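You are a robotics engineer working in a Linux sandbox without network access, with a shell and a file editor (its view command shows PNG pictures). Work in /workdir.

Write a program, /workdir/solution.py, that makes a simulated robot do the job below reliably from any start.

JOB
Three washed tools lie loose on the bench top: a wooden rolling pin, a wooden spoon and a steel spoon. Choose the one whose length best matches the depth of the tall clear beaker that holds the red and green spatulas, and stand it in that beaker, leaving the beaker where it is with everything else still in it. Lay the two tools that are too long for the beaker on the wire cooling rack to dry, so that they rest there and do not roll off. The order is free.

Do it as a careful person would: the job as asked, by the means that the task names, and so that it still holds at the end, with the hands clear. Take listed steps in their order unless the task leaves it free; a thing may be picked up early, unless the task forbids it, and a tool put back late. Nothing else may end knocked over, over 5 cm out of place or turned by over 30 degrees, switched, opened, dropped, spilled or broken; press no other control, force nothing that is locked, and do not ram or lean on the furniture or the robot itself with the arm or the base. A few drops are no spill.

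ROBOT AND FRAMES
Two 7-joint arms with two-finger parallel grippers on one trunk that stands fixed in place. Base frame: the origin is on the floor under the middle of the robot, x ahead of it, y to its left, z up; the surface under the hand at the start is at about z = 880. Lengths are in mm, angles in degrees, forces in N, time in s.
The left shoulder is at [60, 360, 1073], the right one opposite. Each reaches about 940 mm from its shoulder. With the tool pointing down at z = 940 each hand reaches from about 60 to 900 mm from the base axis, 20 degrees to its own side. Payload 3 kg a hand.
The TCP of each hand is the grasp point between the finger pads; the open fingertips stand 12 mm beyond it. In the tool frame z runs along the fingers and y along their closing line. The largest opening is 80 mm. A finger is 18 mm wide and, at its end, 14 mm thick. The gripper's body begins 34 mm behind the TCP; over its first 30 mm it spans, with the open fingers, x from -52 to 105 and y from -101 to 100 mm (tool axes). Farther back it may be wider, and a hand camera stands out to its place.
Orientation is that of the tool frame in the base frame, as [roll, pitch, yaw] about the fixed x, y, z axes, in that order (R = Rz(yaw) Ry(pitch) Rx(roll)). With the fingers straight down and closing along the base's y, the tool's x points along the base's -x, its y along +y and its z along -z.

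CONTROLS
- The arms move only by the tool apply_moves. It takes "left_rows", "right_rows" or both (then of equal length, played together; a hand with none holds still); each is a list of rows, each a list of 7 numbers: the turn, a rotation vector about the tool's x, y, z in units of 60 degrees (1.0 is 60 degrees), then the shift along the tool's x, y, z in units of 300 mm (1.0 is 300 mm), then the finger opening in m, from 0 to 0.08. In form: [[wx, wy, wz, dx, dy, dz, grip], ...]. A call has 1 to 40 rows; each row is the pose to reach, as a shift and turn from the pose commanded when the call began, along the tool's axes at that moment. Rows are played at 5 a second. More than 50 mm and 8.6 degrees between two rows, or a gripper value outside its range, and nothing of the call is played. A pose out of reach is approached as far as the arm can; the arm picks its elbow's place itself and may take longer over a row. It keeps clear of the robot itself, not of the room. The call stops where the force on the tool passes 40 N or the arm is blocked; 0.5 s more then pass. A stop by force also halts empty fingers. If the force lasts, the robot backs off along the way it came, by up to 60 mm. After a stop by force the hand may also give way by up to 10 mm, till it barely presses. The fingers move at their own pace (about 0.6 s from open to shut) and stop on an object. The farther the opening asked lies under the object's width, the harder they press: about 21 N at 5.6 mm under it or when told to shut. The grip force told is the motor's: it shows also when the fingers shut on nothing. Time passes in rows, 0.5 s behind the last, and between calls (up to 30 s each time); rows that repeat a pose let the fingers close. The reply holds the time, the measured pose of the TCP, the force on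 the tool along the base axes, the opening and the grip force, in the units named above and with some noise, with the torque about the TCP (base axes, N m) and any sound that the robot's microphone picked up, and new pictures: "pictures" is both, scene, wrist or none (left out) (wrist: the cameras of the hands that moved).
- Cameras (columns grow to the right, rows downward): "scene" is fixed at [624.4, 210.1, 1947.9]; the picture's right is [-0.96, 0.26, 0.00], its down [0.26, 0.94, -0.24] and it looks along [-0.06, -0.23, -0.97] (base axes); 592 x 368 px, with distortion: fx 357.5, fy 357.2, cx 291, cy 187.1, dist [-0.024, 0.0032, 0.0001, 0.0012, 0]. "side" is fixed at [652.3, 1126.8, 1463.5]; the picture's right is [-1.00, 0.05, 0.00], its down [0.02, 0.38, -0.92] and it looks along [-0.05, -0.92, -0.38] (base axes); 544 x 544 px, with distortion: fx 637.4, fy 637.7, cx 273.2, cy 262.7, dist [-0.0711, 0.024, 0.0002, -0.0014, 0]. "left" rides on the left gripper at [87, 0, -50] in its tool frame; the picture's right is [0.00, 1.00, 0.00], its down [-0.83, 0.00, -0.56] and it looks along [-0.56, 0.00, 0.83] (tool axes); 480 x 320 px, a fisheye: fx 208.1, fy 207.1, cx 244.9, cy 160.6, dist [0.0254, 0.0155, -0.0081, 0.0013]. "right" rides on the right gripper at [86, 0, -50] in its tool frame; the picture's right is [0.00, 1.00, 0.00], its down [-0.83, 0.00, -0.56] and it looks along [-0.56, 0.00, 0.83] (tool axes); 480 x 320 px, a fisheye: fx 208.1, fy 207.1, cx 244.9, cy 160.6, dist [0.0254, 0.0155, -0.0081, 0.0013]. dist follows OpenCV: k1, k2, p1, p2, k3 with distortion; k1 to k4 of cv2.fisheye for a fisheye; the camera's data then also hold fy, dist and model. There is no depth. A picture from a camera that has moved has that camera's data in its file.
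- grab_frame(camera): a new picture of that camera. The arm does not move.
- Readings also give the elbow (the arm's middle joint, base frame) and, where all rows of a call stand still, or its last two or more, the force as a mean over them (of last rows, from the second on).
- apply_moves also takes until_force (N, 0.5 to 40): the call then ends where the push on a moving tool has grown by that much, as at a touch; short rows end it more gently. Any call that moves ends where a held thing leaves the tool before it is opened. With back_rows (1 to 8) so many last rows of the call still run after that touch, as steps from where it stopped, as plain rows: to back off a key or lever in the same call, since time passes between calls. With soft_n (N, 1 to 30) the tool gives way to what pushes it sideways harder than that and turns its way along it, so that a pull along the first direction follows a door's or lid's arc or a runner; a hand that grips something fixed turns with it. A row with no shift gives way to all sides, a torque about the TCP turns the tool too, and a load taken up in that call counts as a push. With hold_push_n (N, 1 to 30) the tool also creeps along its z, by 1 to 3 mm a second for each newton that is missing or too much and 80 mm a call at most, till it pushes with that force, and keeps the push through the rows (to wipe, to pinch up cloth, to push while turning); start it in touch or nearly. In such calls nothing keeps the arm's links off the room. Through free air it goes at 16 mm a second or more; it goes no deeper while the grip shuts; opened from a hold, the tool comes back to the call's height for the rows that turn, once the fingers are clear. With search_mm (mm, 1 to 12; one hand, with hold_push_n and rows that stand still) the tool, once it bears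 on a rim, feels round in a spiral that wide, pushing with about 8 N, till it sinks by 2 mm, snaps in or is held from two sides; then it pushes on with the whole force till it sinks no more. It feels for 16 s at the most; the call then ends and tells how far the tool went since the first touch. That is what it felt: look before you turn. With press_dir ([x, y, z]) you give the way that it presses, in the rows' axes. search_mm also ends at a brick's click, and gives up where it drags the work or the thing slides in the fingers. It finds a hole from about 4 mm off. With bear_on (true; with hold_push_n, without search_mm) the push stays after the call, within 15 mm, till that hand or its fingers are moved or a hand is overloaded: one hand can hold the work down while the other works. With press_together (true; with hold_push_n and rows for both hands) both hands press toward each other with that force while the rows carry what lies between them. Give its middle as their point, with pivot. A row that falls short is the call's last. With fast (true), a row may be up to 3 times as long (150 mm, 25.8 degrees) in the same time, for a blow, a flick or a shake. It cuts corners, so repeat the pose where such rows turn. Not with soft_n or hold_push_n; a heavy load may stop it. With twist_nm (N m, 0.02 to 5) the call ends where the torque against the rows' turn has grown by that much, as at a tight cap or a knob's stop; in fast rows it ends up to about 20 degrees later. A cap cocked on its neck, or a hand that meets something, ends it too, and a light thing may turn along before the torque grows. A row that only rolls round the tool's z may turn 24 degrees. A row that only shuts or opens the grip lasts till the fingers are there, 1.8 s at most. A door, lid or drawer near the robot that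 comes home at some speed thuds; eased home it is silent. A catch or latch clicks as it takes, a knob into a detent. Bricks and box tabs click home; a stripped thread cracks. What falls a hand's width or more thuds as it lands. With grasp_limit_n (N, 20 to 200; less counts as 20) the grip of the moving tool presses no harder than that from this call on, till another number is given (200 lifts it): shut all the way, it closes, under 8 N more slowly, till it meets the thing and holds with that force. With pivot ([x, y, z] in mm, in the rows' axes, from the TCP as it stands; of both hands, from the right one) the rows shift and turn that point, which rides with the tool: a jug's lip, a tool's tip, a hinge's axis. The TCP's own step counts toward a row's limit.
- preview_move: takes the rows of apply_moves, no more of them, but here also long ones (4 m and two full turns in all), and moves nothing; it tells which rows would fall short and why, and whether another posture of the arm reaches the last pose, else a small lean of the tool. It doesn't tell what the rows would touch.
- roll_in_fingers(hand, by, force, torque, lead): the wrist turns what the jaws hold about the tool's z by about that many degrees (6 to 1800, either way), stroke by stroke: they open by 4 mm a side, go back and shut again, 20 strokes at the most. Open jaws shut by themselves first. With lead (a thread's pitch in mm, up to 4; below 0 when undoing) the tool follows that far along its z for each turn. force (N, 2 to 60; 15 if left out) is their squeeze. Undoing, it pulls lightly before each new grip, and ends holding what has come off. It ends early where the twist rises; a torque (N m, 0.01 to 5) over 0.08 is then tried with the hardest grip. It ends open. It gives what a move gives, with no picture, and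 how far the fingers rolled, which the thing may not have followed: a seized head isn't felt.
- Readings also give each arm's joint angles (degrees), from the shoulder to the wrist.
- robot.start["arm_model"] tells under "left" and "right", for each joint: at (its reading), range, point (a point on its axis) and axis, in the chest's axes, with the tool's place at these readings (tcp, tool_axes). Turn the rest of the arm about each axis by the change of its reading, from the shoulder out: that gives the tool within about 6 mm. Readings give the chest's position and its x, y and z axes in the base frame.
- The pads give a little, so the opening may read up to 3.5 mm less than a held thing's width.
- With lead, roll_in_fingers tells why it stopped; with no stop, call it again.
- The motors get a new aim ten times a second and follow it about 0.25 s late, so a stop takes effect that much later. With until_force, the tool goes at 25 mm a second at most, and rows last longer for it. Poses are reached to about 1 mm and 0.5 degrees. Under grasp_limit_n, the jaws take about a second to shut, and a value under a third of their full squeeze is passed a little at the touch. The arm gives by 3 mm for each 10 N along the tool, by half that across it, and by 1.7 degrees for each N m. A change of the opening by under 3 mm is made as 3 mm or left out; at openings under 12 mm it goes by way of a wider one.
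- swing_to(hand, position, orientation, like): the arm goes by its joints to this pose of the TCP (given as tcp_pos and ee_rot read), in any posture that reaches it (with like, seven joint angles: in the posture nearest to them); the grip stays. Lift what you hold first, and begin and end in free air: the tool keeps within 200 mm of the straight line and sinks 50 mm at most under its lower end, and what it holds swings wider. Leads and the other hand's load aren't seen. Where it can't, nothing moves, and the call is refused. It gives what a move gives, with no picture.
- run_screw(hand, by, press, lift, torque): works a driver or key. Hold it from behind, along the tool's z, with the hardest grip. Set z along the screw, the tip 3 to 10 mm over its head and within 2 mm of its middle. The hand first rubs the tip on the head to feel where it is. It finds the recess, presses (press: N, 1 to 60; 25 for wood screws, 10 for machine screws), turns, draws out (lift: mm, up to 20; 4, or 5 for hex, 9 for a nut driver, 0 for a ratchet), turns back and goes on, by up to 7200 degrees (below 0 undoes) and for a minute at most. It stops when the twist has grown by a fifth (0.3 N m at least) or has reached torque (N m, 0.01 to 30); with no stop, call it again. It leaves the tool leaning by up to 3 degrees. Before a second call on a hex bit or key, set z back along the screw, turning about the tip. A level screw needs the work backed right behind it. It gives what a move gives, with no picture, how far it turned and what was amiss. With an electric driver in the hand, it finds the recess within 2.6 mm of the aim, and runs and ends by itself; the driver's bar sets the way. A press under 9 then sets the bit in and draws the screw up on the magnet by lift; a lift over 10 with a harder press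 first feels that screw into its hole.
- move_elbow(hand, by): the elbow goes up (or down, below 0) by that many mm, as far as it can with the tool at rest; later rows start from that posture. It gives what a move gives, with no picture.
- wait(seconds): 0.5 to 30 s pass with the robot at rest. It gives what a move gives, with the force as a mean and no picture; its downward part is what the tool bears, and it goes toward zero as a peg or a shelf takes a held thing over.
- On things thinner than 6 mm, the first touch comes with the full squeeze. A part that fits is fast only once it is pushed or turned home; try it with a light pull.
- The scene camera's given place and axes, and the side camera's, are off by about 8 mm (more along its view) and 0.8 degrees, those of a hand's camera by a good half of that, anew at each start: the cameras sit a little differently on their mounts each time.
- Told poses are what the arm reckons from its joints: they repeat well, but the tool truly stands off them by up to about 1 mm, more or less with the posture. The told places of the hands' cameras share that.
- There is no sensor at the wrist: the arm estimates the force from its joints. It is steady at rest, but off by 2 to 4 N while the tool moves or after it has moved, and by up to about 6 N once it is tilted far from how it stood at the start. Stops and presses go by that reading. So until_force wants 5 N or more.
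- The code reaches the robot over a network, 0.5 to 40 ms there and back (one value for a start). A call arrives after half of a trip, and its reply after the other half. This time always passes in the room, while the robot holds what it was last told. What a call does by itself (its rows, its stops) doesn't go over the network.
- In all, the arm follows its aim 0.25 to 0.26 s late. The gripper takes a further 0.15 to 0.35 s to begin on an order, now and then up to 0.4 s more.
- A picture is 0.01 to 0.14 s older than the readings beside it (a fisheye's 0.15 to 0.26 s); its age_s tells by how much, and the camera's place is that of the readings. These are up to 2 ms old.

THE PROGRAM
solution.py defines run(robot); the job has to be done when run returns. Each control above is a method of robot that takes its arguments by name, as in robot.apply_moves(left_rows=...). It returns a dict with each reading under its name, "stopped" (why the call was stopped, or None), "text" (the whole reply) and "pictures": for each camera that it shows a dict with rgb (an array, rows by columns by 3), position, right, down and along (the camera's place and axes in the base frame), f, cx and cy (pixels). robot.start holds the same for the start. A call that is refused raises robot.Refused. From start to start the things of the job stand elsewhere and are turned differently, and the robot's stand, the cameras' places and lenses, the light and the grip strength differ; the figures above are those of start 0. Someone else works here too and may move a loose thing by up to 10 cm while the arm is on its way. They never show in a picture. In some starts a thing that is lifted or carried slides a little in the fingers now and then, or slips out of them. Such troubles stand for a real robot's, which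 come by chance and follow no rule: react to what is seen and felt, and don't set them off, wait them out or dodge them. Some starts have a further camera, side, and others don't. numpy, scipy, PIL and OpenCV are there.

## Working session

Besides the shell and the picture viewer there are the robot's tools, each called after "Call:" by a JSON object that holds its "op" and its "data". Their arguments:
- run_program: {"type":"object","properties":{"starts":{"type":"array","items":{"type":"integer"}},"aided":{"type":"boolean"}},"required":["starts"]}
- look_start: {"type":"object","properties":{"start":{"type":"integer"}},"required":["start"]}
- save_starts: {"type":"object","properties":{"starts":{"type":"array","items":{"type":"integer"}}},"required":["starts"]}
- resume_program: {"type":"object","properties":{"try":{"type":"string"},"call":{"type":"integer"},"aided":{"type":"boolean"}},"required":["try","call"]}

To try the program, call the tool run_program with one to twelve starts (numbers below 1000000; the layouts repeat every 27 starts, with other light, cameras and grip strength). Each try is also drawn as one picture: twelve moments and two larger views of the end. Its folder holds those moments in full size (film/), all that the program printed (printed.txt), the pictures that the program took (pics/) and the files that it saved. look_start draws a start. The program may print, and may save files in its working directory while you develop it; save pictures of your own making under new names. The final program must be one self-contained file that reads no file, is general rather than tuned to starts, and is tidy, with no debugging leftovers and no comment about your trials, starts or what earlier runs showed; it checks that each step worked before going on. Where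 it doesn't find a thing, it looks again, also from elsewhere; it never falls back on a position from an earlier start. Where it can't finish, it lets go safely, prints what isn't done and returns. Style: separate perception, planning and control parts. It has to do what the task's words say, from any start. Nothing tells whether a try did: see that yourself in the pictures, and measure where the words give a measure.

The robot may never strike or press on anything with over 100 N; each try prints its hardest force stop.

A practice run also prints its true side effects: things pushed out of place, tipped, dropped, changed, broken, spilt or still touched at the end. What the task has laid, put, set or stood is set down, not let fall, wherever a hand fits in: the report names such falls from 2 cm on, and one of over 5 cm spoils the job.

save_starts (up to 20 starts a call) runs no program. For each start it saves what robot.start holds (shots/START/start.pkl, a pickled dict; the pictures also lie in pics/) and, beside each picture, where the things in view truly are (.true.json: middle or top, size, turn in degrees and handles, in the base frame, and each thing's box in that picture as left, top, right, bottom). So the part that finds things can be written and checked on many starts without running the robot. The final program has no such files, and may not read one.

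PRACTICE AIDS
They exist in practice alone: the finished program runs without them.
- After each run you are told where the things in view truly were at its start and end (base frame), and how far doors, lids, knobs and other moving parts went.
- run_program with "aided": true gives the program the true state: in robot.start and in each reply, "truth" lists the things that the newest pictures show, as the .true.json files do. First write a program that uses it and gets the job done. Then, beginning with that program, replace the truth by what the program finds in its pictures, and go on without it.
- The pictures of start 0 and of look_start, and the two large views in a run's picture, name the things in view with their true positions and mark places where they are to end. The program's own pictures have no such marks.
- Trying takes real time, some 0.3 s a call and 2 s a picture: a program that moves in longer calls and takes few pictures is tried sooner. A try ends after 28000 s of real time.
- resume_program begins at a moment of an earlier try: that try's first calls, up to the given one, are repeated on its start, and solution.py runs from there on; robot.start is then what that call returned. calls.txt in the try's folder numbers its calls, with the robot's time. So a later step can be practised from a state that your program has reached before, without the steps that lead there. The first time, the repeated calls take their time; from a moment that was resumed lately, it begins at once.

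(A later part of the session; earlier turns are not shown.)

```bash
cd /workdir; mkdir -p dev; cat > dev/summ.py <<'E'
import json,glob,pickle,sys
for s in range(27):
    T={}
    try: d=pickle.load(open(f'shots/{s}/start.pkl','rb'))
    except: continue
    sp=[]
    for f in glob.glob(f'shots/{s}/pics/*.true.json'):
        for t in json.load(open(f))['things']:
            if t['name']=='spatula':
                k=(tuple(t['centre']),t['yaw'],t['tilt'],tuple(t['size']))
                if k not in sp: sp.append(k)
            T[t['name']]=t
    print('==',s,list(d['pictures']),d['left_tcp_pos'],d['right_tcp_pos'],d['chest position'], d['pictures']['scene']['position'])
    for n in ['spoon','wooden spoon','rolling pin','rack','tool beaker','large baking tray']:
        t=T.get(n)
        if t: print('  ',n,t.get('centre',t.get('top')),t['size'],t['yaw'],t.get('foot_top_z'),t.get('handles'))
        else: print('  ',n,'NOT SEEN')
    print('  ',sp)
    print('   others',[k for k in T if k not in ['spoon','wooden spoon','rolling pin','rack','tool beaker','large baking tray','spatula','beaker','raw croissant','stiff baking liner']])
E
python3 dev/summ.py
```

```text
== 0 ['scene', 'right', 'left', 'side'] [594.8, 175.0, 1187.6] [474.6, -321.0, 1210.7] [0.1, -0.0, 1072.9] [ 624.4  210.1 1947.9]
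   spoon [450.0, -45.0, 889.0] [189.0, 39.0, 18.0] -90.0 [880.0, 898.0] [[450.0, -19.0, 888.0]]
   wooden spoon [343.0, -118.0, 888.0] [299.0, 48.0, 16.0] -98.0 [880.0, 896.0] [[352.0, -59.0, 886.0]]
   rolling pin [492.0, -436.0, 908.0] [420.0, 55.0, 55.0] -9.0 [880.0, 935.0] [[324.0, -409.0, 908.0], [660.0, -463.0, 908.0]]
   rack [739.0, -159.0, 898.0] [380.0, 240.0] -20.0 None None
   tool beaker [890.0, 253.0, 966.0] [112.0, 109.0, 172.0] -90.0 [880.0, 1052.0] None
   large baking tray [486.0, 289.0, 893.0] [654.0, 451.0, 25.0] 1.0 [880.0, 905.0] None
   [((866.0, 285.0, 1008.0), -60.0, 99, (250.0, 50.0, 9.0)), ((911.0, 220.0, 1008.0), 122.0, 80, (250.0, 50.0, 9.0))]
   others []
== 1 ['scene', 'right', 'left', 'side'] [484.7, 9.0, 1184.6] [436.2, -426.9, 1145.6] [0.0, -0.0, 1073.1] [ 668.3 -330.  1989.2]
   spoon [340.0, -125.0, 889.0] [189.0, 39.0, 18.0] 91.0 [880.0, 898.0] [[340.0, -151.0, 888.0]]
   wooden spoon [388.0, -288.0, 888.0] [299.0, 48.0, 16.0] 177.0 [880.0, 896.0] [[447.0, -291.0, 886.0]]
   rolling pin [415.0, -410.0, 908.0] [420.0, 55.0, 55.0] 6.0 [880.0, 935.0] [[246.0, -428.0, 908.0], [584.0, -392.0, 908.0]]
   rack [790.0, -220.0, 898.0] [380.0, 240.0] -90.0 None None
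   tool beaker NOT SEEN
   large baking tray [486.0, 239.0, 893.0] [654.0, 451.0, 25.0] 1.0 [880.0, 905.0] None
   []
   others []
== 2 ['scene', 'right', 'left', 'side'] [478.6, 74.9, 1208.2] [607.0, -335.5, 1127.3] [0.1, 0.2, 1072.9] [ 385.4  -18.4 2039. ]
   spoon [395.0, -13.0, 889.0] [189.0, 39.0, 18.0] 14.0 [880.0, 898.0] [[369.0, -20.0, 888.0]]
   wooden spoon [284.0, -257.0, 888.0] [299.0, 48.0, 16.0] -129.0 [880.0, 896.0] [[322.0, -211.0, 886.0]]
   rolling pin [455.0, -303.0, 908.0] [420.0, 55.0, 55.0] -90.0 [880.0, 935.0] [[455.0, -133.0, 908.0], [455.0, -473.0, 908.0]]
   rack [759.0, -143.0, 898.0] [380.0, 240.0] 107.0 None None
   tool beaker NOT SEEN
   large baking tray [487.0, 339.0, 893.0] [654.0, 451.0, 25.0] 1.0 [880.0, 905.0] None
   []
   others ['cooling rack', 'mouldy bun']
== 3 ['scene', 'right', 'left', 'side'] [597.2, 192.4, 1164.0] [451.9, -263.4, 1209.3] [-0.2, 0.1, 1072.9] [ 706.5 -101.5 2030.3]
   spoon [450.0, 55.0, 889.0] [189.0, 39.0, 18.0] -90.0 [880.0, 898.0] [[450.0, 81.0, 888.0]]
   wooden spoon [400.0, -12.0, 888.0] [299.0, 48.0, 16.0] -90.0 [880.0, 896.0] [[400.0, 47.0, 886.0]]
   rolling pin [455.0, -253.0, 908.0] [420.0, 55.0, 55.0] -90.0 [880.0, 935.0] [[455.0, -83.0, 908.0], [455.0, -423.0, 908.0]]
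   rack [754.0, -123.0, 898.0] [380.0, 240.0] -73.0 None None
   tool beaker [890.0, 353.0, 966.0] [112.0, 109.0, 172.0] -90.0 [880.0, 1052.0] None
   large baking tray [486.0, 389.0, 893.0] [654.0, 451.0, 25.0] 1.0 [880.0, 905.0] None
   [((866.0, 385.0, 1008.0), -60.0, 99, (250.0, 50.0, 9.0)), ((911.0, 320.0, 1008.0), 122.0, 80, (250.0, 50.0, 9.0))]
   others ['bowl scraper']
== 4 ['scene', 'right', 'left', 'side'] [553.9, 235.3, 1172.2] [538.0, -236.6, 1211.1] [0.1, -0.1, 1072.8] [ 871.9   22.4 1989.4]
   spoon [488.0, -36.0, 889.0] [189.0, 39.0, 18.0] 112.0 [880.0, 898.0] [[498.0, -61.0, 888.0]]
   wooden spoon [309.0, -11.0, 888.0] [299.0, 48.0, 16.0] 112.0 [880.0, 896.0] [[331.0, -66.0, 886.0]]
   rolling pin [474.0, -389.0, 908.0] [420.0, 55.0, 55.0] -13.0 [880.0, 935.0] [[308.0, -350.0, 908.0], [639.0, -428.0, 908.0]]
   rack [790.0, -70.0, 898.0] [380.0, 240.0] -90.0 None None
   tool beaker [890.0, 353.0, 966.0] [112.0, 109.0, 172.0] -90.0 [880.0, 1052.0] None
   large baking tray [487.0, 389.0, 893.0] [654.0, 451.0, 25.0] 1.0 [880.0, 905.0] None
   [((866.0, 385.0, 1008.0), -60.0, 99, (250.0, 50.0, 9.0)), ((911.0, 320.0, 1008.0), 122.0, 80, (250.0, 50.0, 9.0))]
   others []
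== 5 ['scene', 'right', 'left', 'side'] [548.9, 97.9, 1134.2] [475.3, -418.0, 1111.5] [-0.1, 0.1, 1073.0] [ 376.4  -70.5 2038.6]
   spoon [359.0, -226.0, 889.0] [189.0, 39.0, 18.0] 6.0 [880.0, 898.0] [[333.0, -229.0, 888.0]]
   wooden spoon [605.0, -233.0, 888.0] [299.0, 48.0, 16.0] -91.0 [880.0, 896.0] [[606.0, -174.0, 886.0]]
   rolling pin [577.0, -501.0, 908.0] [420.0, 55.0, 55.0] -2.0 [880.0, 935.0] [[407.0, -495.0, 908.0], [747.0, -507.0, 908.0]]
   rack [875.0, -223.0, 898.0] [380.0, 240.0] 98.0 None None
   tool beaker NOT SEEN
   large baking tray [536.0, 289.0, 893.0] [654.0, 451.0, 25.0] 1.0 [880.0, 905.0] None
   [((916.0, 285.0, 1008.0), -60.0, 99, (250.0, 50.0, 9.0))]
   others ['oven temperature dial']
== 6 ['scene', 'right', 'left', 'side'] [551.9, 110.1, 1137.0] [536.6, -356.1, 1179.5] [-0.0, 0.1, 1073.1] [ 639.2  146.8 1979.2]
   spoon [562.0, -113.0, 889.0] [189.0, 39.0, 18.0] -112.0 [880.0, 898.0] [[572.0, -89.0, 888.0]]
   wooden spoon [297.0, -113.0, 888.0] [299.0, 48.0, 16.0] -117.0 [880.0, 896.0] [[324.0, -60.0, 886.0]]
   rolling pin [436.0, -392.0, 908.0] [420.0, 55.0, 55.0] -18.0 [880.0, 935.0] [[274.0, -339.0, 908.0], [598.0, -445.0, 908.0]]
   rack [790.0, -170.0, 898.0] [380.0, 240.0] -90.0 None None
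   tool beaker [890.0, 253.0, 966.0] [112.0, 109.0, 172.0] -90.0 [880.0, 1052.0] None
   large baking tray [486.0, 289.0, 893.0] [654.0, 451.0, 25.0] 1.0 [880.0, 905.0] None
   [((866.0, 285.0, 1008.0), -60.0, 99, (250.0, 50.0, 9.0)), ((911.0, 220.0, 1008.0), 122.0, 80, (250.0, 50.0, 9.0))]
   others []
== 7 ['scene', 'right', 'left', 'side'] [670.5, 155.3, 1155.1] [565.5, -345.4, 1203.5] [0.1, -0.0, 1073.2] [ 874.1   91.  1962.2]
   spoon [450.0, -45.0, 889.0] [189.0, 39.0, 18.0] -90.0 [880.0, 898.0] [[450.0, -19.0, 888.0]]
   wooden spoon [336.0, -209.0, 888.0] [299.0, 48.0, 16.0] 103.0 [880.0, 896.0] [[349.0, -267.0, 886.0]]
   rolling pin [548.0, -395.0, 908.0] [420.0, 55.0, 55.0] -98.0 [880.0, 935.0] [[572.0, -227.0, 908.0], [524.0, -563.0, 908.0]]
   rack [846.0, -220.0, 898.0] [380.0, 240.0] -96.0 None None
   tool beaker [890.0, 253.0, 966.0] [112.0, 109.0, 172.0] -90.0 [880.0, 1052.0] None
   large baking tray [486.0, 289.0, 893.0] [654.0, 451.0, 25.0] 1.0 [880.0, 905.0] None
   [((866.0, 285.0, 1008.0), -60.0, 99, (250.0, 50.0, 9.0)), ((911.0, 220.0, 1008.0), 122.0, 80, (250.0, 50.0, 9.0))]
   others ['bowl scraper']
== 8 ['scene', 'right', 'left', 'side'] [412.3, 588.4, 1125.1] [519.1, -348.6, 1131.2] [0.0, 0.0, 1072.9] [ 657.3  109.3 2074.7]
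   spoon [600.0, -86.0, 889.0] [189.0, 39.0, 18.0] -168.0 [880.0, 898.0] [[626.0, -80.0, 888.0]]
   wooden spoon [450.0, -112.0, 888.0] [299.0, 48.0, 16.0] -90.0 [880.0, 896.0] [[450.0, -53.0, 886.0]]
   rolling pin [421.0, -417.0, 908.0] [420.0, 55.0, 55.0] 24.0 [880.0, 935.0] [[265.0, -486.0, 908.0], [577.0, -348.0, 908.0]]
   rack [840.0, -170.0, 898.0] [380.0, 240.0] -90.0 None None
   tool beaker NOT SEEN
   large baking tray NOT SEEN
   []
   others ['baking ring', 'raw cinnamon swirl', 'baking tray', 'raw chocolate roll']
== 9 ['scene', 'right', 'left', 'side'] [629.7, 96.1, 1148.4] [469.3, -363.6, 1184.9] [0.0, -0.2, 1073.0] [ 719.4 -238.4 2010.5]
   spoon [574.0, -130.0, 889.0] [189.0, 39.0, 18.0] -166.0 [880.0, 898.0] [[600.0, -124.0, 888.0]]
   wooden spoon [404.0, -159.0, 888.0] [299.0, 48.0, 16.0] 80.0 [880.0, 896.0] [[393.0, -218.0, 886.0]]
   rolling pin [543.0, -559.0, 908.0] [420.0, 55.0, 55.0] -174.0 [880.0, 935.0] [[712.0, -540.0, 908.0], [374.0, -578.0, 908.0]]
   rack [840.0, -220.0, 898.0] [380.0, 240.0] -90.0 None None
   tool beaker [940.0, 203.0, 966.0] [112.0, 109.0, 172.0] -90.0 [880.0, 1052.0] None
   large baking tray [537.0, 239.0, 893.0] [654.0, 451.0, 25.0] 1.0 [880.0, 905.0] None
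   [((916.0, 235.0, 1008.0), -60.0, 99, (250.0, 50.0, 9.0)), ((961.0, 170.0, 1008.0), 122.0, 80, (250.0, 50.0, 9.0))]
   others []
== 10 ['scene', 'right', 'left', 'side'] [332.2, 50.3, 1132.0] [405.8, -318.0, 1122.3] [-0.0, 0.1, 1073.0] [ 764.5  -34.8 2013.1]
   spoon [400.0, -50.0, 889.0] [189.0, 39.0, 18.0] 161.0 [880.0, 898.0] [[425.0, -59.0, 888.0]]
   wooden spoon [235.0, -178.0, 888.0] [299.0, 48.0, 16.0] -84.0 [880.0, 896.0] [[229.0, -119.0, 886.0]]
   rolling pin [455.0, -353.0, 908.0] [420.0, 55.0, 55.0] -90.0 [880.0, 935.0] [[455.0, -183.0, 908.0], [455.0, -523.0, 908.0]]
   rack [758.0, -204.0, 898.0] [380.0, 240.0] 161.0 None None
   tool beaker NOT SEEN
   large baking tray [487.0, 289.0, 893.0] [654.0, 451.0, 25.0] 1.0 [880.0, 905.0] None
   []
   others ['cooling rack']
== 11 ['scene', 'right', 'left', 'side'] [564.9, 112.8, 1130.0] [467.3, -301.1, 1145.0] [-0.1, 0.0, 1073.0] [ 609.3  265.4 1985.9]
   spoon [569.0, -182.0, 889.0] [189.0, 39.0, 18.0] -94.0 [880.0, 898.0] [[571.0, -156.0, 888.0]]
   wooden spoon [264.0, -257.0, 888.0] [299.0, 48.0, 16.0] 68.0 [880.0, 896.0] [[242.0, -312.0, 886.0]]
   rolling pin [485.0, -311.0, 908.0] [420.0, 55.0, 55.0] 92.0 [880.0, 935.0] [[490.0, -481.0, 908.0], [480.0, -141.0, 908.0]]
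   rack [782.0, -164.0, 898.0] [380.0, 240.0] 95.0 None None
   tool beaker [890.0, 303.0, 966.0] [112.0, 109.0, 172.0] -90.0 [880.0, 1052.0] None
   large baking tray [487.0, 339.0, 893.0] [654.0, 451.0, 25.0] 1.0 [880.0, 905.0] None
   [((866.0, 335.0, 1008.0), -60.0, 99, (250.0, 50.0, 9.0)), ((911.0, 270.0, 1008.0), 122.0, 80, (250.0, 50.0, 9.0))]
   others ['cooling rack']
== 12 ['scene', 'right', 'left', 'side'] [611.3, 236.6, 1204.0] [506.1, -202.5, 1192.6] [0.1, 0.1, 1073.0] [ 683.9 -204.9 2021.8]
   spoon [303.0, -86.0, 889.0] [189.0, 39.0, 18.0] 68.0 [880.0, 898.0] [[293.0, -111.0, 888.0]]
   wooden spoon [400.0, -13.0, 888.0] [299.0, 48.0, 16.0] -90.0 [880.0, 896.0] [[400.0, 47.0, 886.0]]
   rolling pin [407.0, -371.0, 908.0] [420.0, 55.0, 55.0] 3.0 [880.0, 935.0] [[237.0, -381.0, 908.0], [577.0, -361.0, 908.0]]
   rack [732.0, -61.0, 898.0] [380.0, 240.0] 156.0 None None
   tool beaker [890.0, 353.0, 966.0] [112.0, 109.0, 172.0] -90.0 [880.0, 1052.0] None
   large baking tray [487.0, 389.0, 893.0] [654.0, 451.0, 25.0] 1.0 [880.0, 905.0] None
   [((866.0, 385.0, 1008.0), -60.0, 99, (250.0, 50.0, 9.0)), ((911.0, 320.0, 1008.0), 122.0, 80, (250.0, 50.0, 9.0))]
   others ['cooling rack', 'bowl scraper']
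== 13 ['scene', 'right', 'left', 'side'] [575.9, 114.0, 1123.8] [387.8, -345.8, 1168.9] [0.1, -0.0, 1072.9] [ 639.6 -217.6 2019.5]
   spoon [546.0, -194.0, 889.0] [189.0, 39.0, 18.0] -93.0 [880.0, 898.0] [[547.0, -168.0, 888.0]]
   wooden spoon [380.0, -194.0, 888.0] [299.0, 48.0, 16.0] 64.0 [880.0, 896.0] [[354.0, -247.0, 886.0]]
   rolling pin [386.0, -473.0, 908.0] [420.0, 55.0, 55.0] -158.0 [880.0, 935.0] [[543.0, -408.0, 908.0], [229.0, -538.0, 908.0]]
   rack [814.0, -233.0, 898.0] [380.0, 240.0] -89.0 None None
   tool beaker [890.0, 203.0, 966.0] [112.0, 109.0, 172.0] -90.0 [880.0, 1052.0] None
   large baking tray [486.0, 239.0, 893.0] [654.0, 451.0, 25.0] 1.0 [880.0, 905.0] None
   [((866.0, 235.0, 1008.0), -60.0, 99, (250.0, 50.0, 9.0)), ((911.0, 170.0, 1008.0), 122.0, 80, (250.0, 50.0, 9.0))]
   others []
== 14 ['scene', 'right', 'left', 'side'] [334.2, 33.1, 1166.8] [476.9, -363.1, 1112.1] [-0.1, -0.3, 1073.2] [ 425.9 -133.1 2066.7]
   spoon [286.0, -113.0, 889.0] [189.0, 39.0, 18.0] -57.0 [880.0, 898.0] [[272.0, -91.0, 888.0]]
   wooden spoon [400.0, -112.0, 888.0] [299.0, 48.0, 16.0] -90.0 [880.0, 896.0] [[400.0, -53.0, 886.0]]
   rolling pin [455.0, -353.0, 908.0] [420.0, 55.0, 55.0] -90.0 [880.0, 935.0] [[455.0, -183.0, 908.0], [455.0, -523.0, 908.0]]
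   rack [739.0, -321.0, 898.0] [380.0, 240.0] 4.0 None None
   tool beaker NOT SEEN
   large baking tray [486.0, 289.0, 893.0] [654.0, 451.0, 25.0] 1.0 [880.0, 905.0] None
   []
   others ['cooling rack']
== 15 ['scene', 'right', 'left', 'side'] [619.1, 223.9, 1190.2] [552.6, -300.8, 1155.4] [0.0, -0.1, 1073.0] [ 462.7  110.4 2016.2]
   spoon [532.0, -11.0, 889.0] [189.0, 39.0, 18.0] -40.0 [880.0, 898.0] [[512.0, 6.0, 888.0]]
   wooden spoon [371.0, -66.0, 888.0] [299.0, 48.0, 16.0] -77.0 [880.0, 896.0] [[358.0, -8.0, 886.0]]
   rolling pin [421.0, -314.0, 908.0] [420.0, 55.0, 55.0] -15.0 [880.0, 935.0] [[257.0, -269.0, 908.0], [585.0, -359.0, 908.0]]
   rack [790.0, -70.0, 898.0] [380.0, 240.0] -90.0 None None
   tool beaker [890.0, 353.0, 966.0] [112.0, 109.0, 172.0] -90.0 [880.0, 1052.0] None
   large baking tray [486.0, 389.0, 893.0] [654.0, 451.0, 25.0] 1.0 [880.0, 905.0] None
   [((866.0, 385.0, 1008.0), -60.0, 99, (250.0, 50.0, 9.0)), ((911.0, 320.0, 1008.0), 122.0, 80, (250.0, 50.0, 9.0))]
   others ['bowl scraper']
== 16 ['scene', 'right', 'left', 'side'] [333.6, 41.8, 1159.6] [537.4, -338.2, 1179.6] [-0.0, -0.0, 1073.0] [ 895.4  -31.7 1981.4]
   spoon [450.0, 5.0, 889.0] [189.0, 39.0, 18.0] -90.0 [880.0, 898.0] [[450.0, 31.0, 888.0]]
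   wooden spoon [258.0, -177.0, 888.0] [299.0, 48.0, 16.0] 102.0 [880.0, 896.0] [[270.0, -235.0, 886.0]]
   rolling pin [455.0, -303.0, 908.0] [420.0, 55.0, 55.0] -90.0 [880.0, 935.0] [[455.0, -133.0, 908.0], [455.0, -473.0, 908.0]]
   rack [679.0, -294.0, 898.0] [380.0, 240.0] -73.0 None None
   tool beaker NOT SEEN
   large baking tray [486.0, 339.0, 893.0] [654.0, 451.0, 25.0] 1.0 [880.0, 905.0] None
   []
   others ['cooling rack']
== 17 ['scene', 'right', 'left', 'side'] [574.4, 110.0, 1157.8] [557.1, -361.1, 1181.2] [-0.0, 0.1, 1073.0] [  85.2  168.9 2291. ]
   spoon [311.0, 53.0, 889.0] [189.0, 39.0, 18.0] 11.0 [880.0, 898.0] [[285.0, 48.0, 888.0]]
   wooden spoon [388.0, -180.0, 888.0] [299.0, 48.0, 16.0] -21.0 [880.0, 896.0] [[333.0, -158.0, 886.0]]
   rolling pin [523.0, -403.0, 908.0] [420.0, 55.0, 55.0] 175.0 [880.0, 935.0] [[692.0, -419.0, 908.0], [354.0, -387.0, 908.0]]
   rack [839.0, -133.0, 898.0] [380.0, 240.0] -92.0 None None
   tool beaker [890.0, 303.0, 966.0] [112.0, 109.0, 172.0] -90.0 [880.0, 1052.0] None
   large baking tray [486.0, 339.0, 893.0] [654.0, 451.0, 25.0] 1.0 [880.0, 905.0] None
   [((866.0, 335.0, 1008.0), -60.0, 99, (250.0, 50.0, 9.0)), ((911.0, 270.0, 1008.0), 122.0, 80, (250.0, 50.0, 9.0))]
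   others ['bowl scraper']
== 18 ['scene', 'right', 'left', 'side'] [590.8, 116.7, 1166.6] [539.2, -344.1, 1163.2] [-0.0, -0.1, 1073.1] [ 484.  -203.  2032.6]
   spoon [526.0, -3.0, 889.0] [189.0, 39.0, 18.0] 48.0 [880.0, 898.0] [[509.0, -23.0, 888.0]]
   wooden spoon [295.0, -210.0, 888.0] [299.0, 48.0, 16.0] -85.0 [880.0, 896.0] [[290.0, -151.0, 886.0]]
   rolling pin [510.0, -336.0, 908.0] [420.0, 55.0, 55.0] -89.0 [880.0, 935.0] [[507.0, -166.0, 908.0], [513.0, -506.0, 908.0]]
   rack [755.0, -312.0, 898.0] [380.0, 240.0] 89.0 None None
   tool beaker [890.0, 303.0, 966.0] [112.0, 109.0, 172.0] -90.0 [880.0, 1052.0] None
   large baking tray [486.0, 339.0, 893.0] [654.0, 451.0, 25.0] 1.0 [880.0, 905.0] None
   [((866.0, 335.0, 1008.0), -60.0, 99, (250.0, 50.0, 9.0)), ((911.0, 270.0, 1008.0), 122.0, 80, (250.0, 50.0, 9.0))]
   others ['cooling rack', 'bowl scraper']
== 19 ['scene', 'right', 'left', 'side'] [545.6, 231.0, 1167.2] [496.6, -180.7, 1182.0] [0.1, -0.0, 1073.0] [  62.4  333.6 2329.6]
   spoon [287.0, -28.0, 889.0] [189.0, 39.0, 18.0] 54.0 [880.0, 898.0] [[272.0, -49.0, 888.0]]
   wooden spoon [472.0, -5.0, 888.0] [299.0, 48.0, 16.0] 104.0 [880.0, 896.0] [[486.0, -63.0, 886.0]]
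   rolling pin [366.0, -288.0, 908.0] [420.0, 55.0, 55.0] -179.0 [880.0, 935.0] [[536.0, -284.0, 908.0], [196.0, -292.0, 908.0]]
   rack [850.0, -112.0, 898.0] [380.0, 240.0] 93.0 None None
   tool beaker [890.0, 353.0, 966.0] [112.0, 109.0, 172.0] -90.0 [880.0, 1052.0] None
   large baking tray [486.0, 389.0, 893.0] [654.0, 451.0, 25.0] 1.0 [880.0, 905.0] None
   [((866.0, 385.0, 1008.0), -60.0, 99, (250.0, 50.0, 9.0)), ((911.0, 320.0, 1008.0), 122.0, 80, (250.0, 50.0, 9.0))]
   others []
== 20 ['scene', 'right', 'left', 'side'] [554.8, 252.9, 1134.9] [602.5, -144.6, 1114.5] [-0.1, 0.0, 1073.2] [ 921.7  178.  1939.7]
   spoon [450.0, 155.0, 889.0] [189.0, 39.0, 18.0] -90.0 [880.0, 898.0] [[450.0, 181.0, 888.0]]
   wooden spoon [291.0, -41.0, 888.0] [299.0, 48.0, 16.0] -124.0 [880.0, 896.0] [[325.0, 8.0, 886.0]]
   rolling pin [595.0, -242.0, 908.0] [420.0, 55.0, 55.0] -178.0 [880.0, 935.0] [[765.0, -237.0, 908.0], [425.0, -247.0, 908.0]]
   rack [723.0, -20.0, 898.0] [380.0, 240.0] 176.0 None None
   tool beaker NOT SEEN
   large baking tray [487.0, 489.0, 893.0] [654.0, 451.0, 25.0] 1.0 [880.0, 905.0] None
   [((866.0, 485.0, 1008.0), -60.0, 99, (250.0, 50.0, 9.0)), ((911.0, 420.0, 1008.0), 122.0, 80, (250.0, 50.0, 9.0))]
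   others ['cooling rack', 'mouldy bun']
== 21 ['scene', 'right', 'left', 'side'] [474.3, 101.4, 1219.0] [579.3, -361.3, 1179.4] [0.0, -0.0, 1073.0] [ 346.4 -150.7 2011.1]
   spoon [449.0, -54.0, 889.0] [189.0, 39.0, 18.0] -118.0 [880.0, 898.0] [[461.0, -31.0, 888.0]]
   wooden spoon [284.0, -163.0, 888.0] [299.0, 48.0, 16.0] -102.0 [880.0, 896.0] [[297.0, -105.0, 886.0]]
   rolling pin [462.0, -392.0, 908.0] [420.0, 55.0, 55.0] 85.0 [880.0, 935.0] [[447.0, -561.0, 908.0], [477.0, -223.0, 908.0]]
   rack [794.0, -233.0, 898.0] [380.0, 240.0] 110.0 None None
   tool beaker NOT SEEN
   large baking tray [486.0, 289.0, 893.0] [654.0, 451.0, 25.0] 1.0 [880.0, 905.0] None
   []
   others ['cooling rack']
== 22 ['scene', 'right', 'left', 'side'] [630.3, 126.7, 1113.2] [524.1, -345.4, 1127.3] [0.2, 0.1, 1073.0] [ 713.2  -27.6 2006. ]
   spoon [550.0, -33.0, 889.0] [189.0, 39.0, 18.0] 16.0 [880.0, 898.0] [[525.0, -40.0, 888.0]]
   wooden spoon [370.0, -164.0, 888.0] [299.0, 48.0, 16.0] 83.0 [880.0, 896.0] [[363.0, -223.0, 886.0]]
   rolling pin [545.0, -372.0, 908.0] [420.0, 55.0, 55.0] 90.0 [880.0, 935.0] [[544.0, -542.0, 908.0], [546.0, -202.0, 908.0]]
   rack [726.0, -298.0, 898.0] [380.0, 240.0] -88.0 None None
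   tool beaker [890.0, 253.0, 966.0] [112.0, 109.0, 172.0] -90.0 [880.0, 1052.0] None
   large baking tray [486.0, 289.0, 893.0] [654.0, 451.0, 25.0] 1.0 [880.0, 905.0] None
   [((866.0, 285.0, 1008.0), -60.0, 99, (250.0, 50.0, 9.0)), ((911.0, 220.0, 1008.0), 122.0, 80, (250.0, 50.0, 9.0))]
   others ['cooling rack', 'bowl scraper']
== 23 ['scene', 'right', 'left', 'side'] [559.8, 123.0, 1159.4] [483.4, -285.0, 1114.9] [-0.0, -0.2, 1073.0] [ 796.4  -36.8 2050.5]
   spoon [500.0, 5.0, 889.0] [189.0, 39.0, 18.0] -90.0 [880.0, 898.0] [[500.0, 31.0, 888.0]]
   wooden spoon [450.0, -63.0, 888.0] [299.0, 48.0, 16.0] -90.0 [880.0, 896.0] [[450.0, -3.0, 886.0]]
   rolling pin [312.0, -296.0, 908.0] [420.0, 55.0, 55.0] -88.0 [880.0, 935.0] [[307.0, -126.0, 908.0], [317.0, -466.0, 908.0]]
   rack [794.0, -115.0, 898.0] [380.0, 240.0] 155.0 None None
   tool beaker NOT SEEN
   large baking tray [537.0, 339.0, 893.0] [654.0, 451.0, 25.0] 1.0 [880.0, 905.0] None
   [((916.0, 335.0, 1008.0), -60.0, 99, (250.0, 50.0, 9.0))]
   others ['cooling rack']
== 24 ['scene', 'right', 'left', 'side'] [606.4, 118.2, 1115.0] [403.7, -323.7, 1136.9] [0.0, -0.2, 1073.0] [ 620.5  244.5 2324.1]
   spoon [575.0, -135.0, 889.0] [189.0, 39.0, 18.0] -92.0 [880.0, 898.0] [[576.0, -109.0, 888.0]]
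   wooden spoon [315.0, -141.0, 888.0] [299.0, 48.0, 16.0] 122.0 [880.0, 896.0] [[346.0, -192.0, 886.0]]
   rolling pin [523.0, -454.0, 908.0] [420.0, 55.0, 55.0] 168.0 [880.0, 935.0] [[689.0, -488.0, 908.0], [356.0, -420.0, 908.0]]
   rack [790.0, -170.0, 898.0] [380.0, 240.0] -90.0 None None
   tool beaker [890.0, 253.0, 966.0] [112.0, 109.0, 172.0] -90.0 [880.0, 1052.0] None
   large baking tray [487.0, 289.0, 893.0] [654.0, 451.0, 25.0] 1.0 [880.0, 905.0] None
   [((866.0, 285.0, 1008.0), -60.0, 99, (250.0, 50.0, 9.0)), ((911.0, 220.0, 1008.0), 122.0, 80, (250.0, 50.0, 9.0))]
   others ['bowl scraper']
== 25 ['scene', 'right', 'left', 'side'] [525.9, 118.6, 1121.4] [566.9, -349.5, 1205.7] [0.1, -0.1, 1073.1] [ 847.4 -236.1 2017.7]
   spoon [443.0, 50.0, 889.0] [189.0, 39.0, 18.0] -11.0 [880.0, 898.0] [[417.0, 55.0, 888.0]]
   wooden spoon [629.0, -191.0, 888.0] [299.0, 48.0, 16.0] -107.0 [880.0, 896.0] [[647.0, -134.0, 886.0]]
   rolling pin [317.0, -252.0, 908.0] [420.0, 55.0, 55.0] -105.0 [880.0, 935.0] [[362.0, -88.0, 908.0], [272.0, -416.0, 908.0]]
   rack [840.0, -120.0, 898.0] [380.0, 240.0] -90.0 None None
   tool beaker NOT SEEN
   large baking tray [536.0, 339.0, 893.0] [654.0, 451.0, 25.0] 1.0 [880.0, 905.0] None
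   []
   others []
== 26 ['scene', 'right', 'left', 'side'] [522.8, 28.9, 1150.9] [482.7, -445.5, 1147.0] [0.0, -0.1, 1073.1] [ 913.5 -151.3 1961.1]
   spoon [542.0, -74.0, 889.0] [189.0, 39.0, 18.0] -88.0 [880.0, 898.0] [[541.0, -48.0, 888.0]]
   wooden spoon [367.0, -311.0, 888.0] [299.0, 48.0, 16.0] -93.0 [880.0, 896.0] [[371.0, -252.0, 886.0]]
   rolling pin [455.0, -353.0, 908.0] [420.0, 55.0, 55.0] -90.0 [880.0, 935.0] [[455.0, -183.0, 908.0], [455.0, -523.0, 908.0]]
   rack [821.0, -244.0, 898.0] [380.0, 240.0] 93.0 None None
   tool beaker NOT SEEN
   large baking tray [486.0, 289.0, 893.0] [654.0, 451.0, 25.0] 1.0 [880.0, 905.0] None
   []
   others []
```

```bash
cd /workdir; cat > dev/mont.py <<'E'
import sys,cv2,numpy as np
def montage(ims,cols,labels=None):
    h=max(i.shape[0] for i in ims); w=max(i.shape[1] for i in ims)
    rows=(len(ims)+cols-1)//cols
    M=np.zeros((rows*h,cols*w,3),np.uint8)
    for k,i in enumerate(ims):
        r,c=divmod(k,cols)
        if i.ndim==2: i=cv2.cvtColor(i,cv2.COLOR_GRAY2BGR)
        M[r*h:r*h+i.shape[0],c*w:c*w+i.shape[1]]=i
        if labels: cv2.putText(M,str(labels[k]),(c*w+4,r*h+16),0,0.55,(0,255,0),2)
    return M
if __name__=='__main__':
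    out=sys.argv[1]; cols=int(sys.argv[2]); sc=float(sys.argv[3])
    ims=[cv2.resize(cv2.imread(f),None,fx=sc,fy=sc,interpolation=cv2.INTER_CUBIC if sc>1 else cv2.INTER_AREA) for f in sys.argv[4:]]
    cv2.imwrite(out,montage(ims,cols,['/'.join(f.split('/')[-3::2]) for f in sys.argv[4:]]))
E
python3 dev/mont.py /tmp/a.png 3 1 shots/{0,1,2,3,4,5,6,7,8,9,10,11}/pics/000_scene.png; python3 dev/mont.py /tmp/b.png 3 1 shots/{12,13,14,15,16,17,18,19,20,21,22,23,24,25,26}/pics/000_scene.png
```

```text
(no output)
```

View /tmp/a.png

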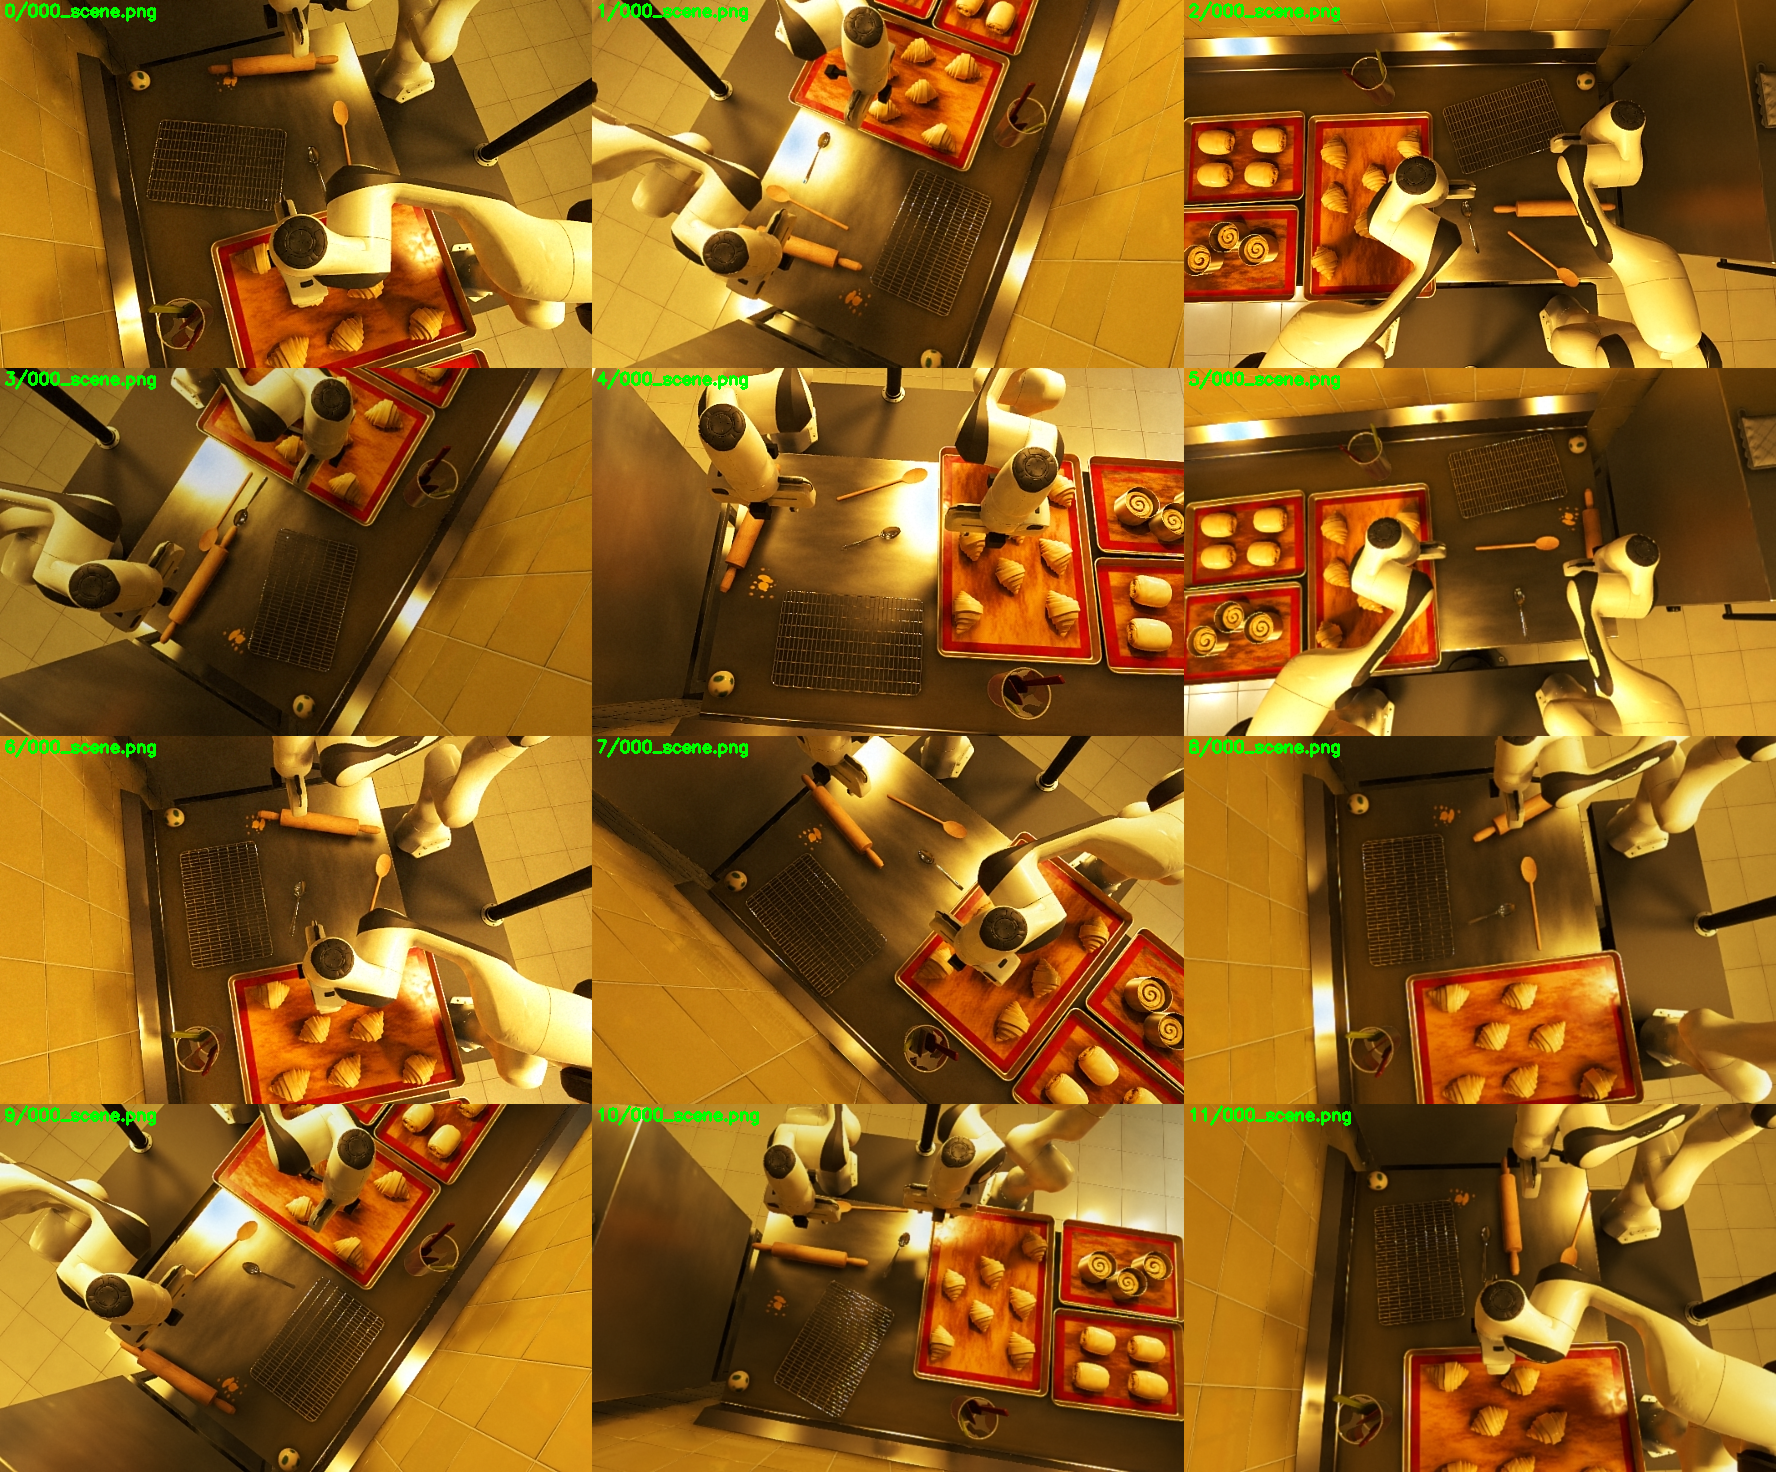

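View /tmp/b.png

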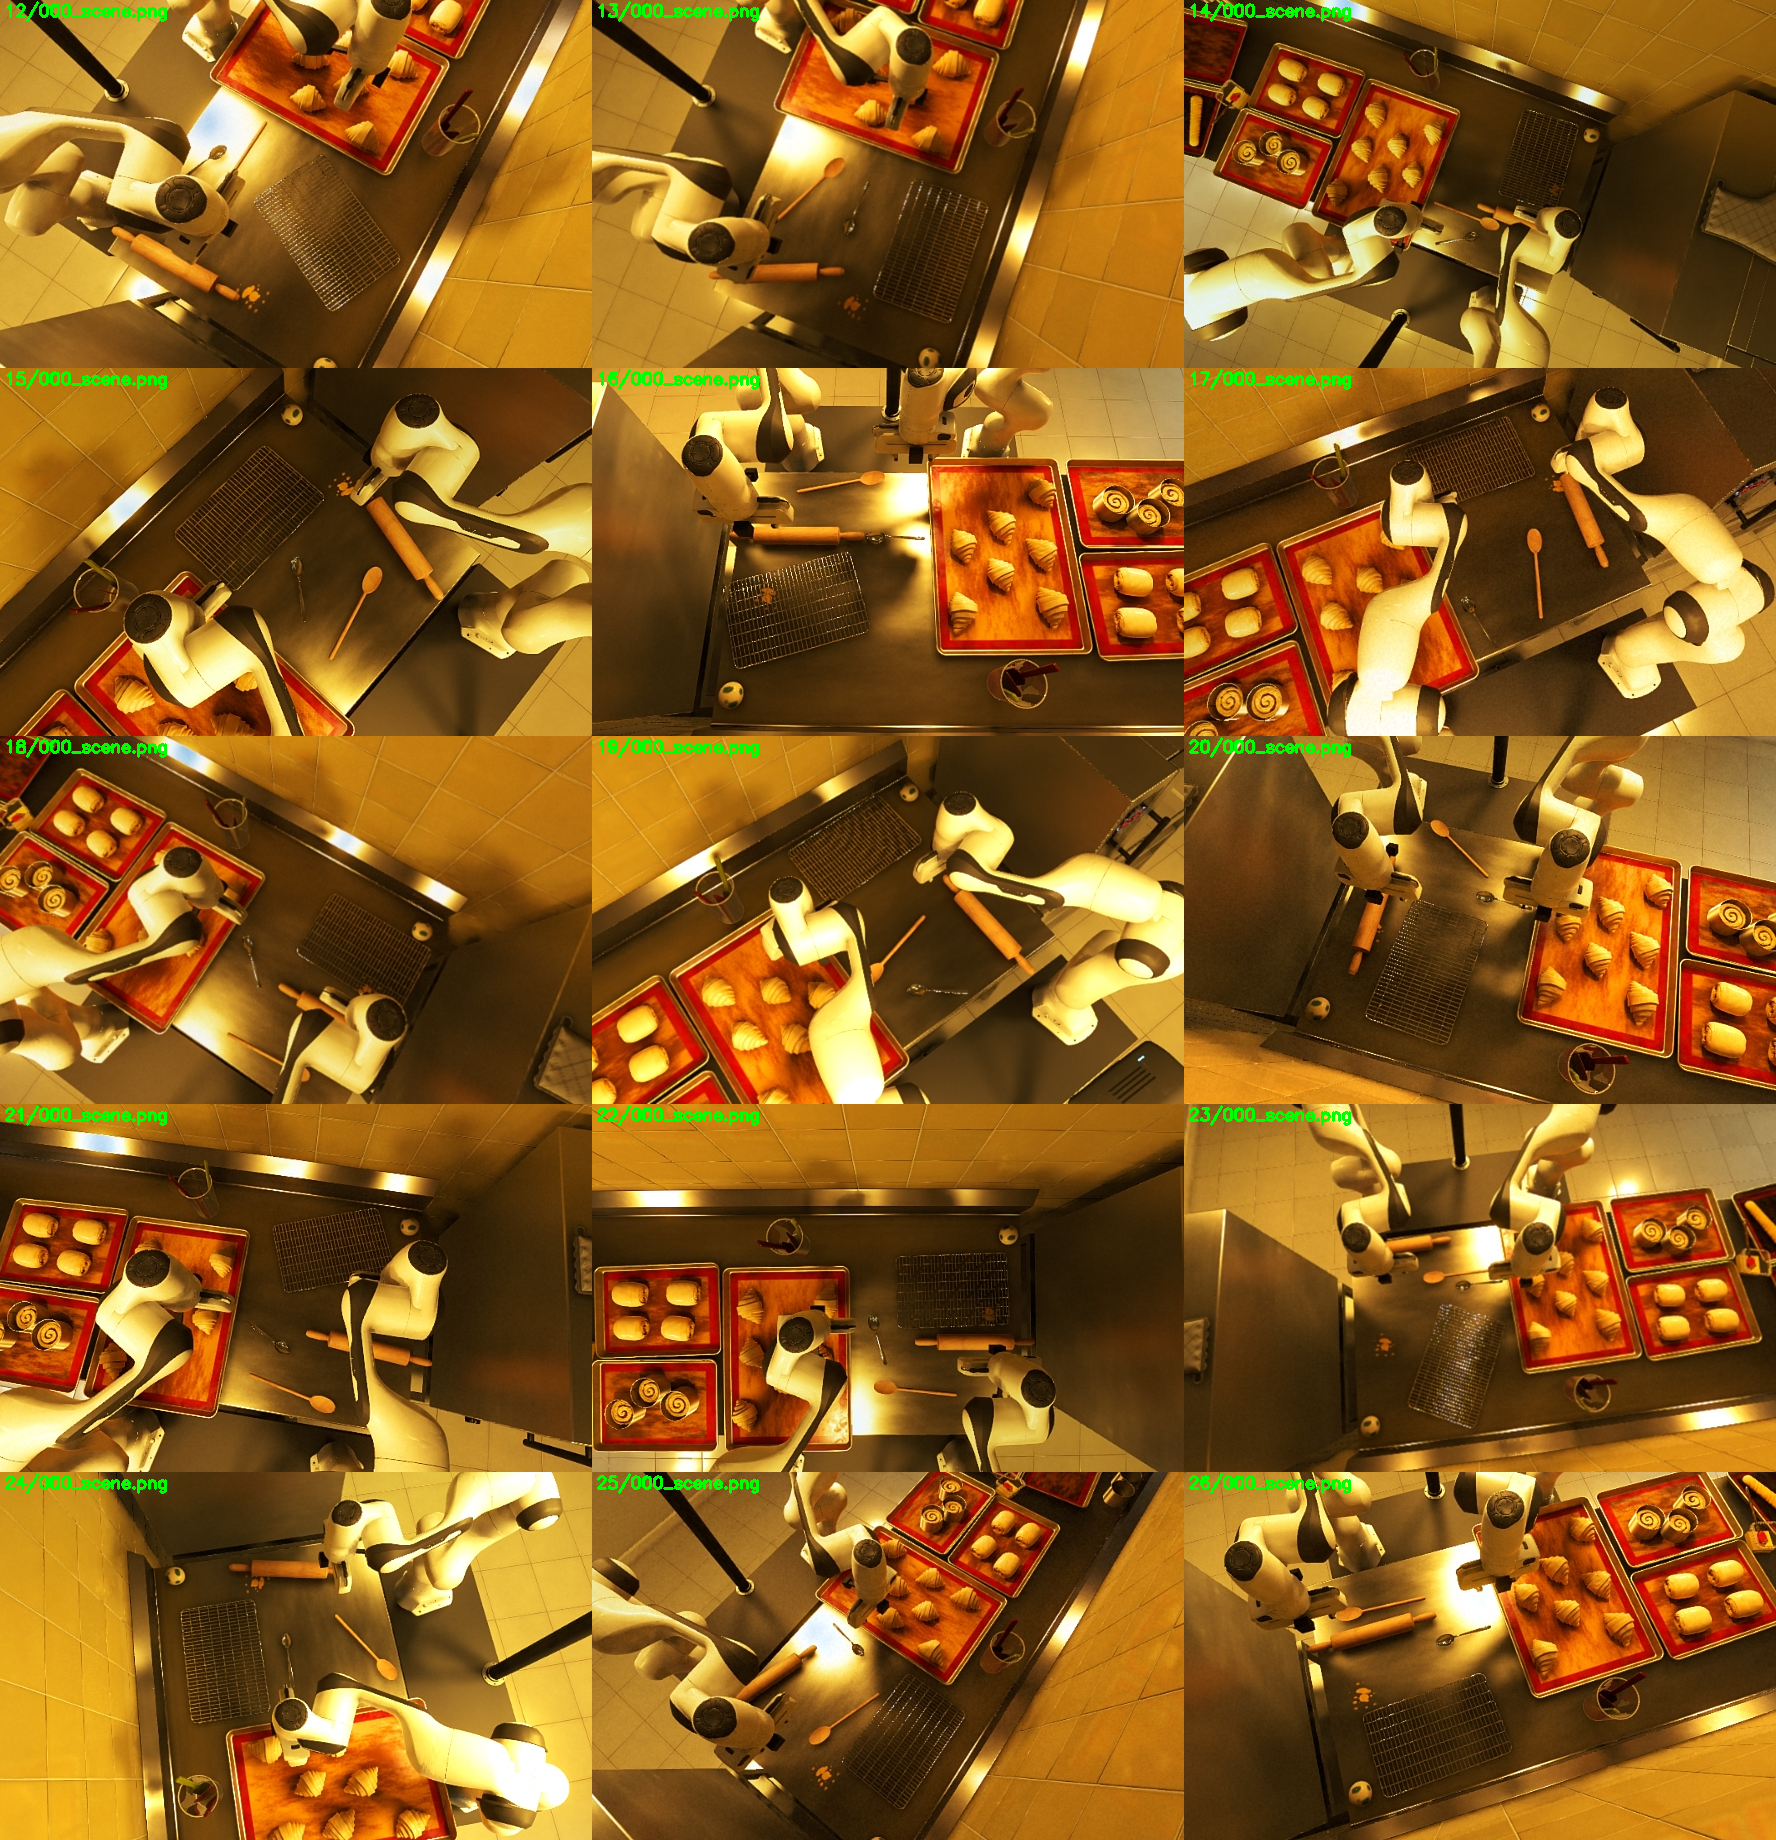

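```bash
cd /workdir; python3 dev/mont.py /tmp/a.png 4 1 shots/{0,1,2,3,4,5}/pics/000_{left,right}.png; python3 dev/mont.py /tmp/b.png 3 1 shots/{1,2,3,5,7,9}/pics/000_side.png
```

```text
(no output)
```

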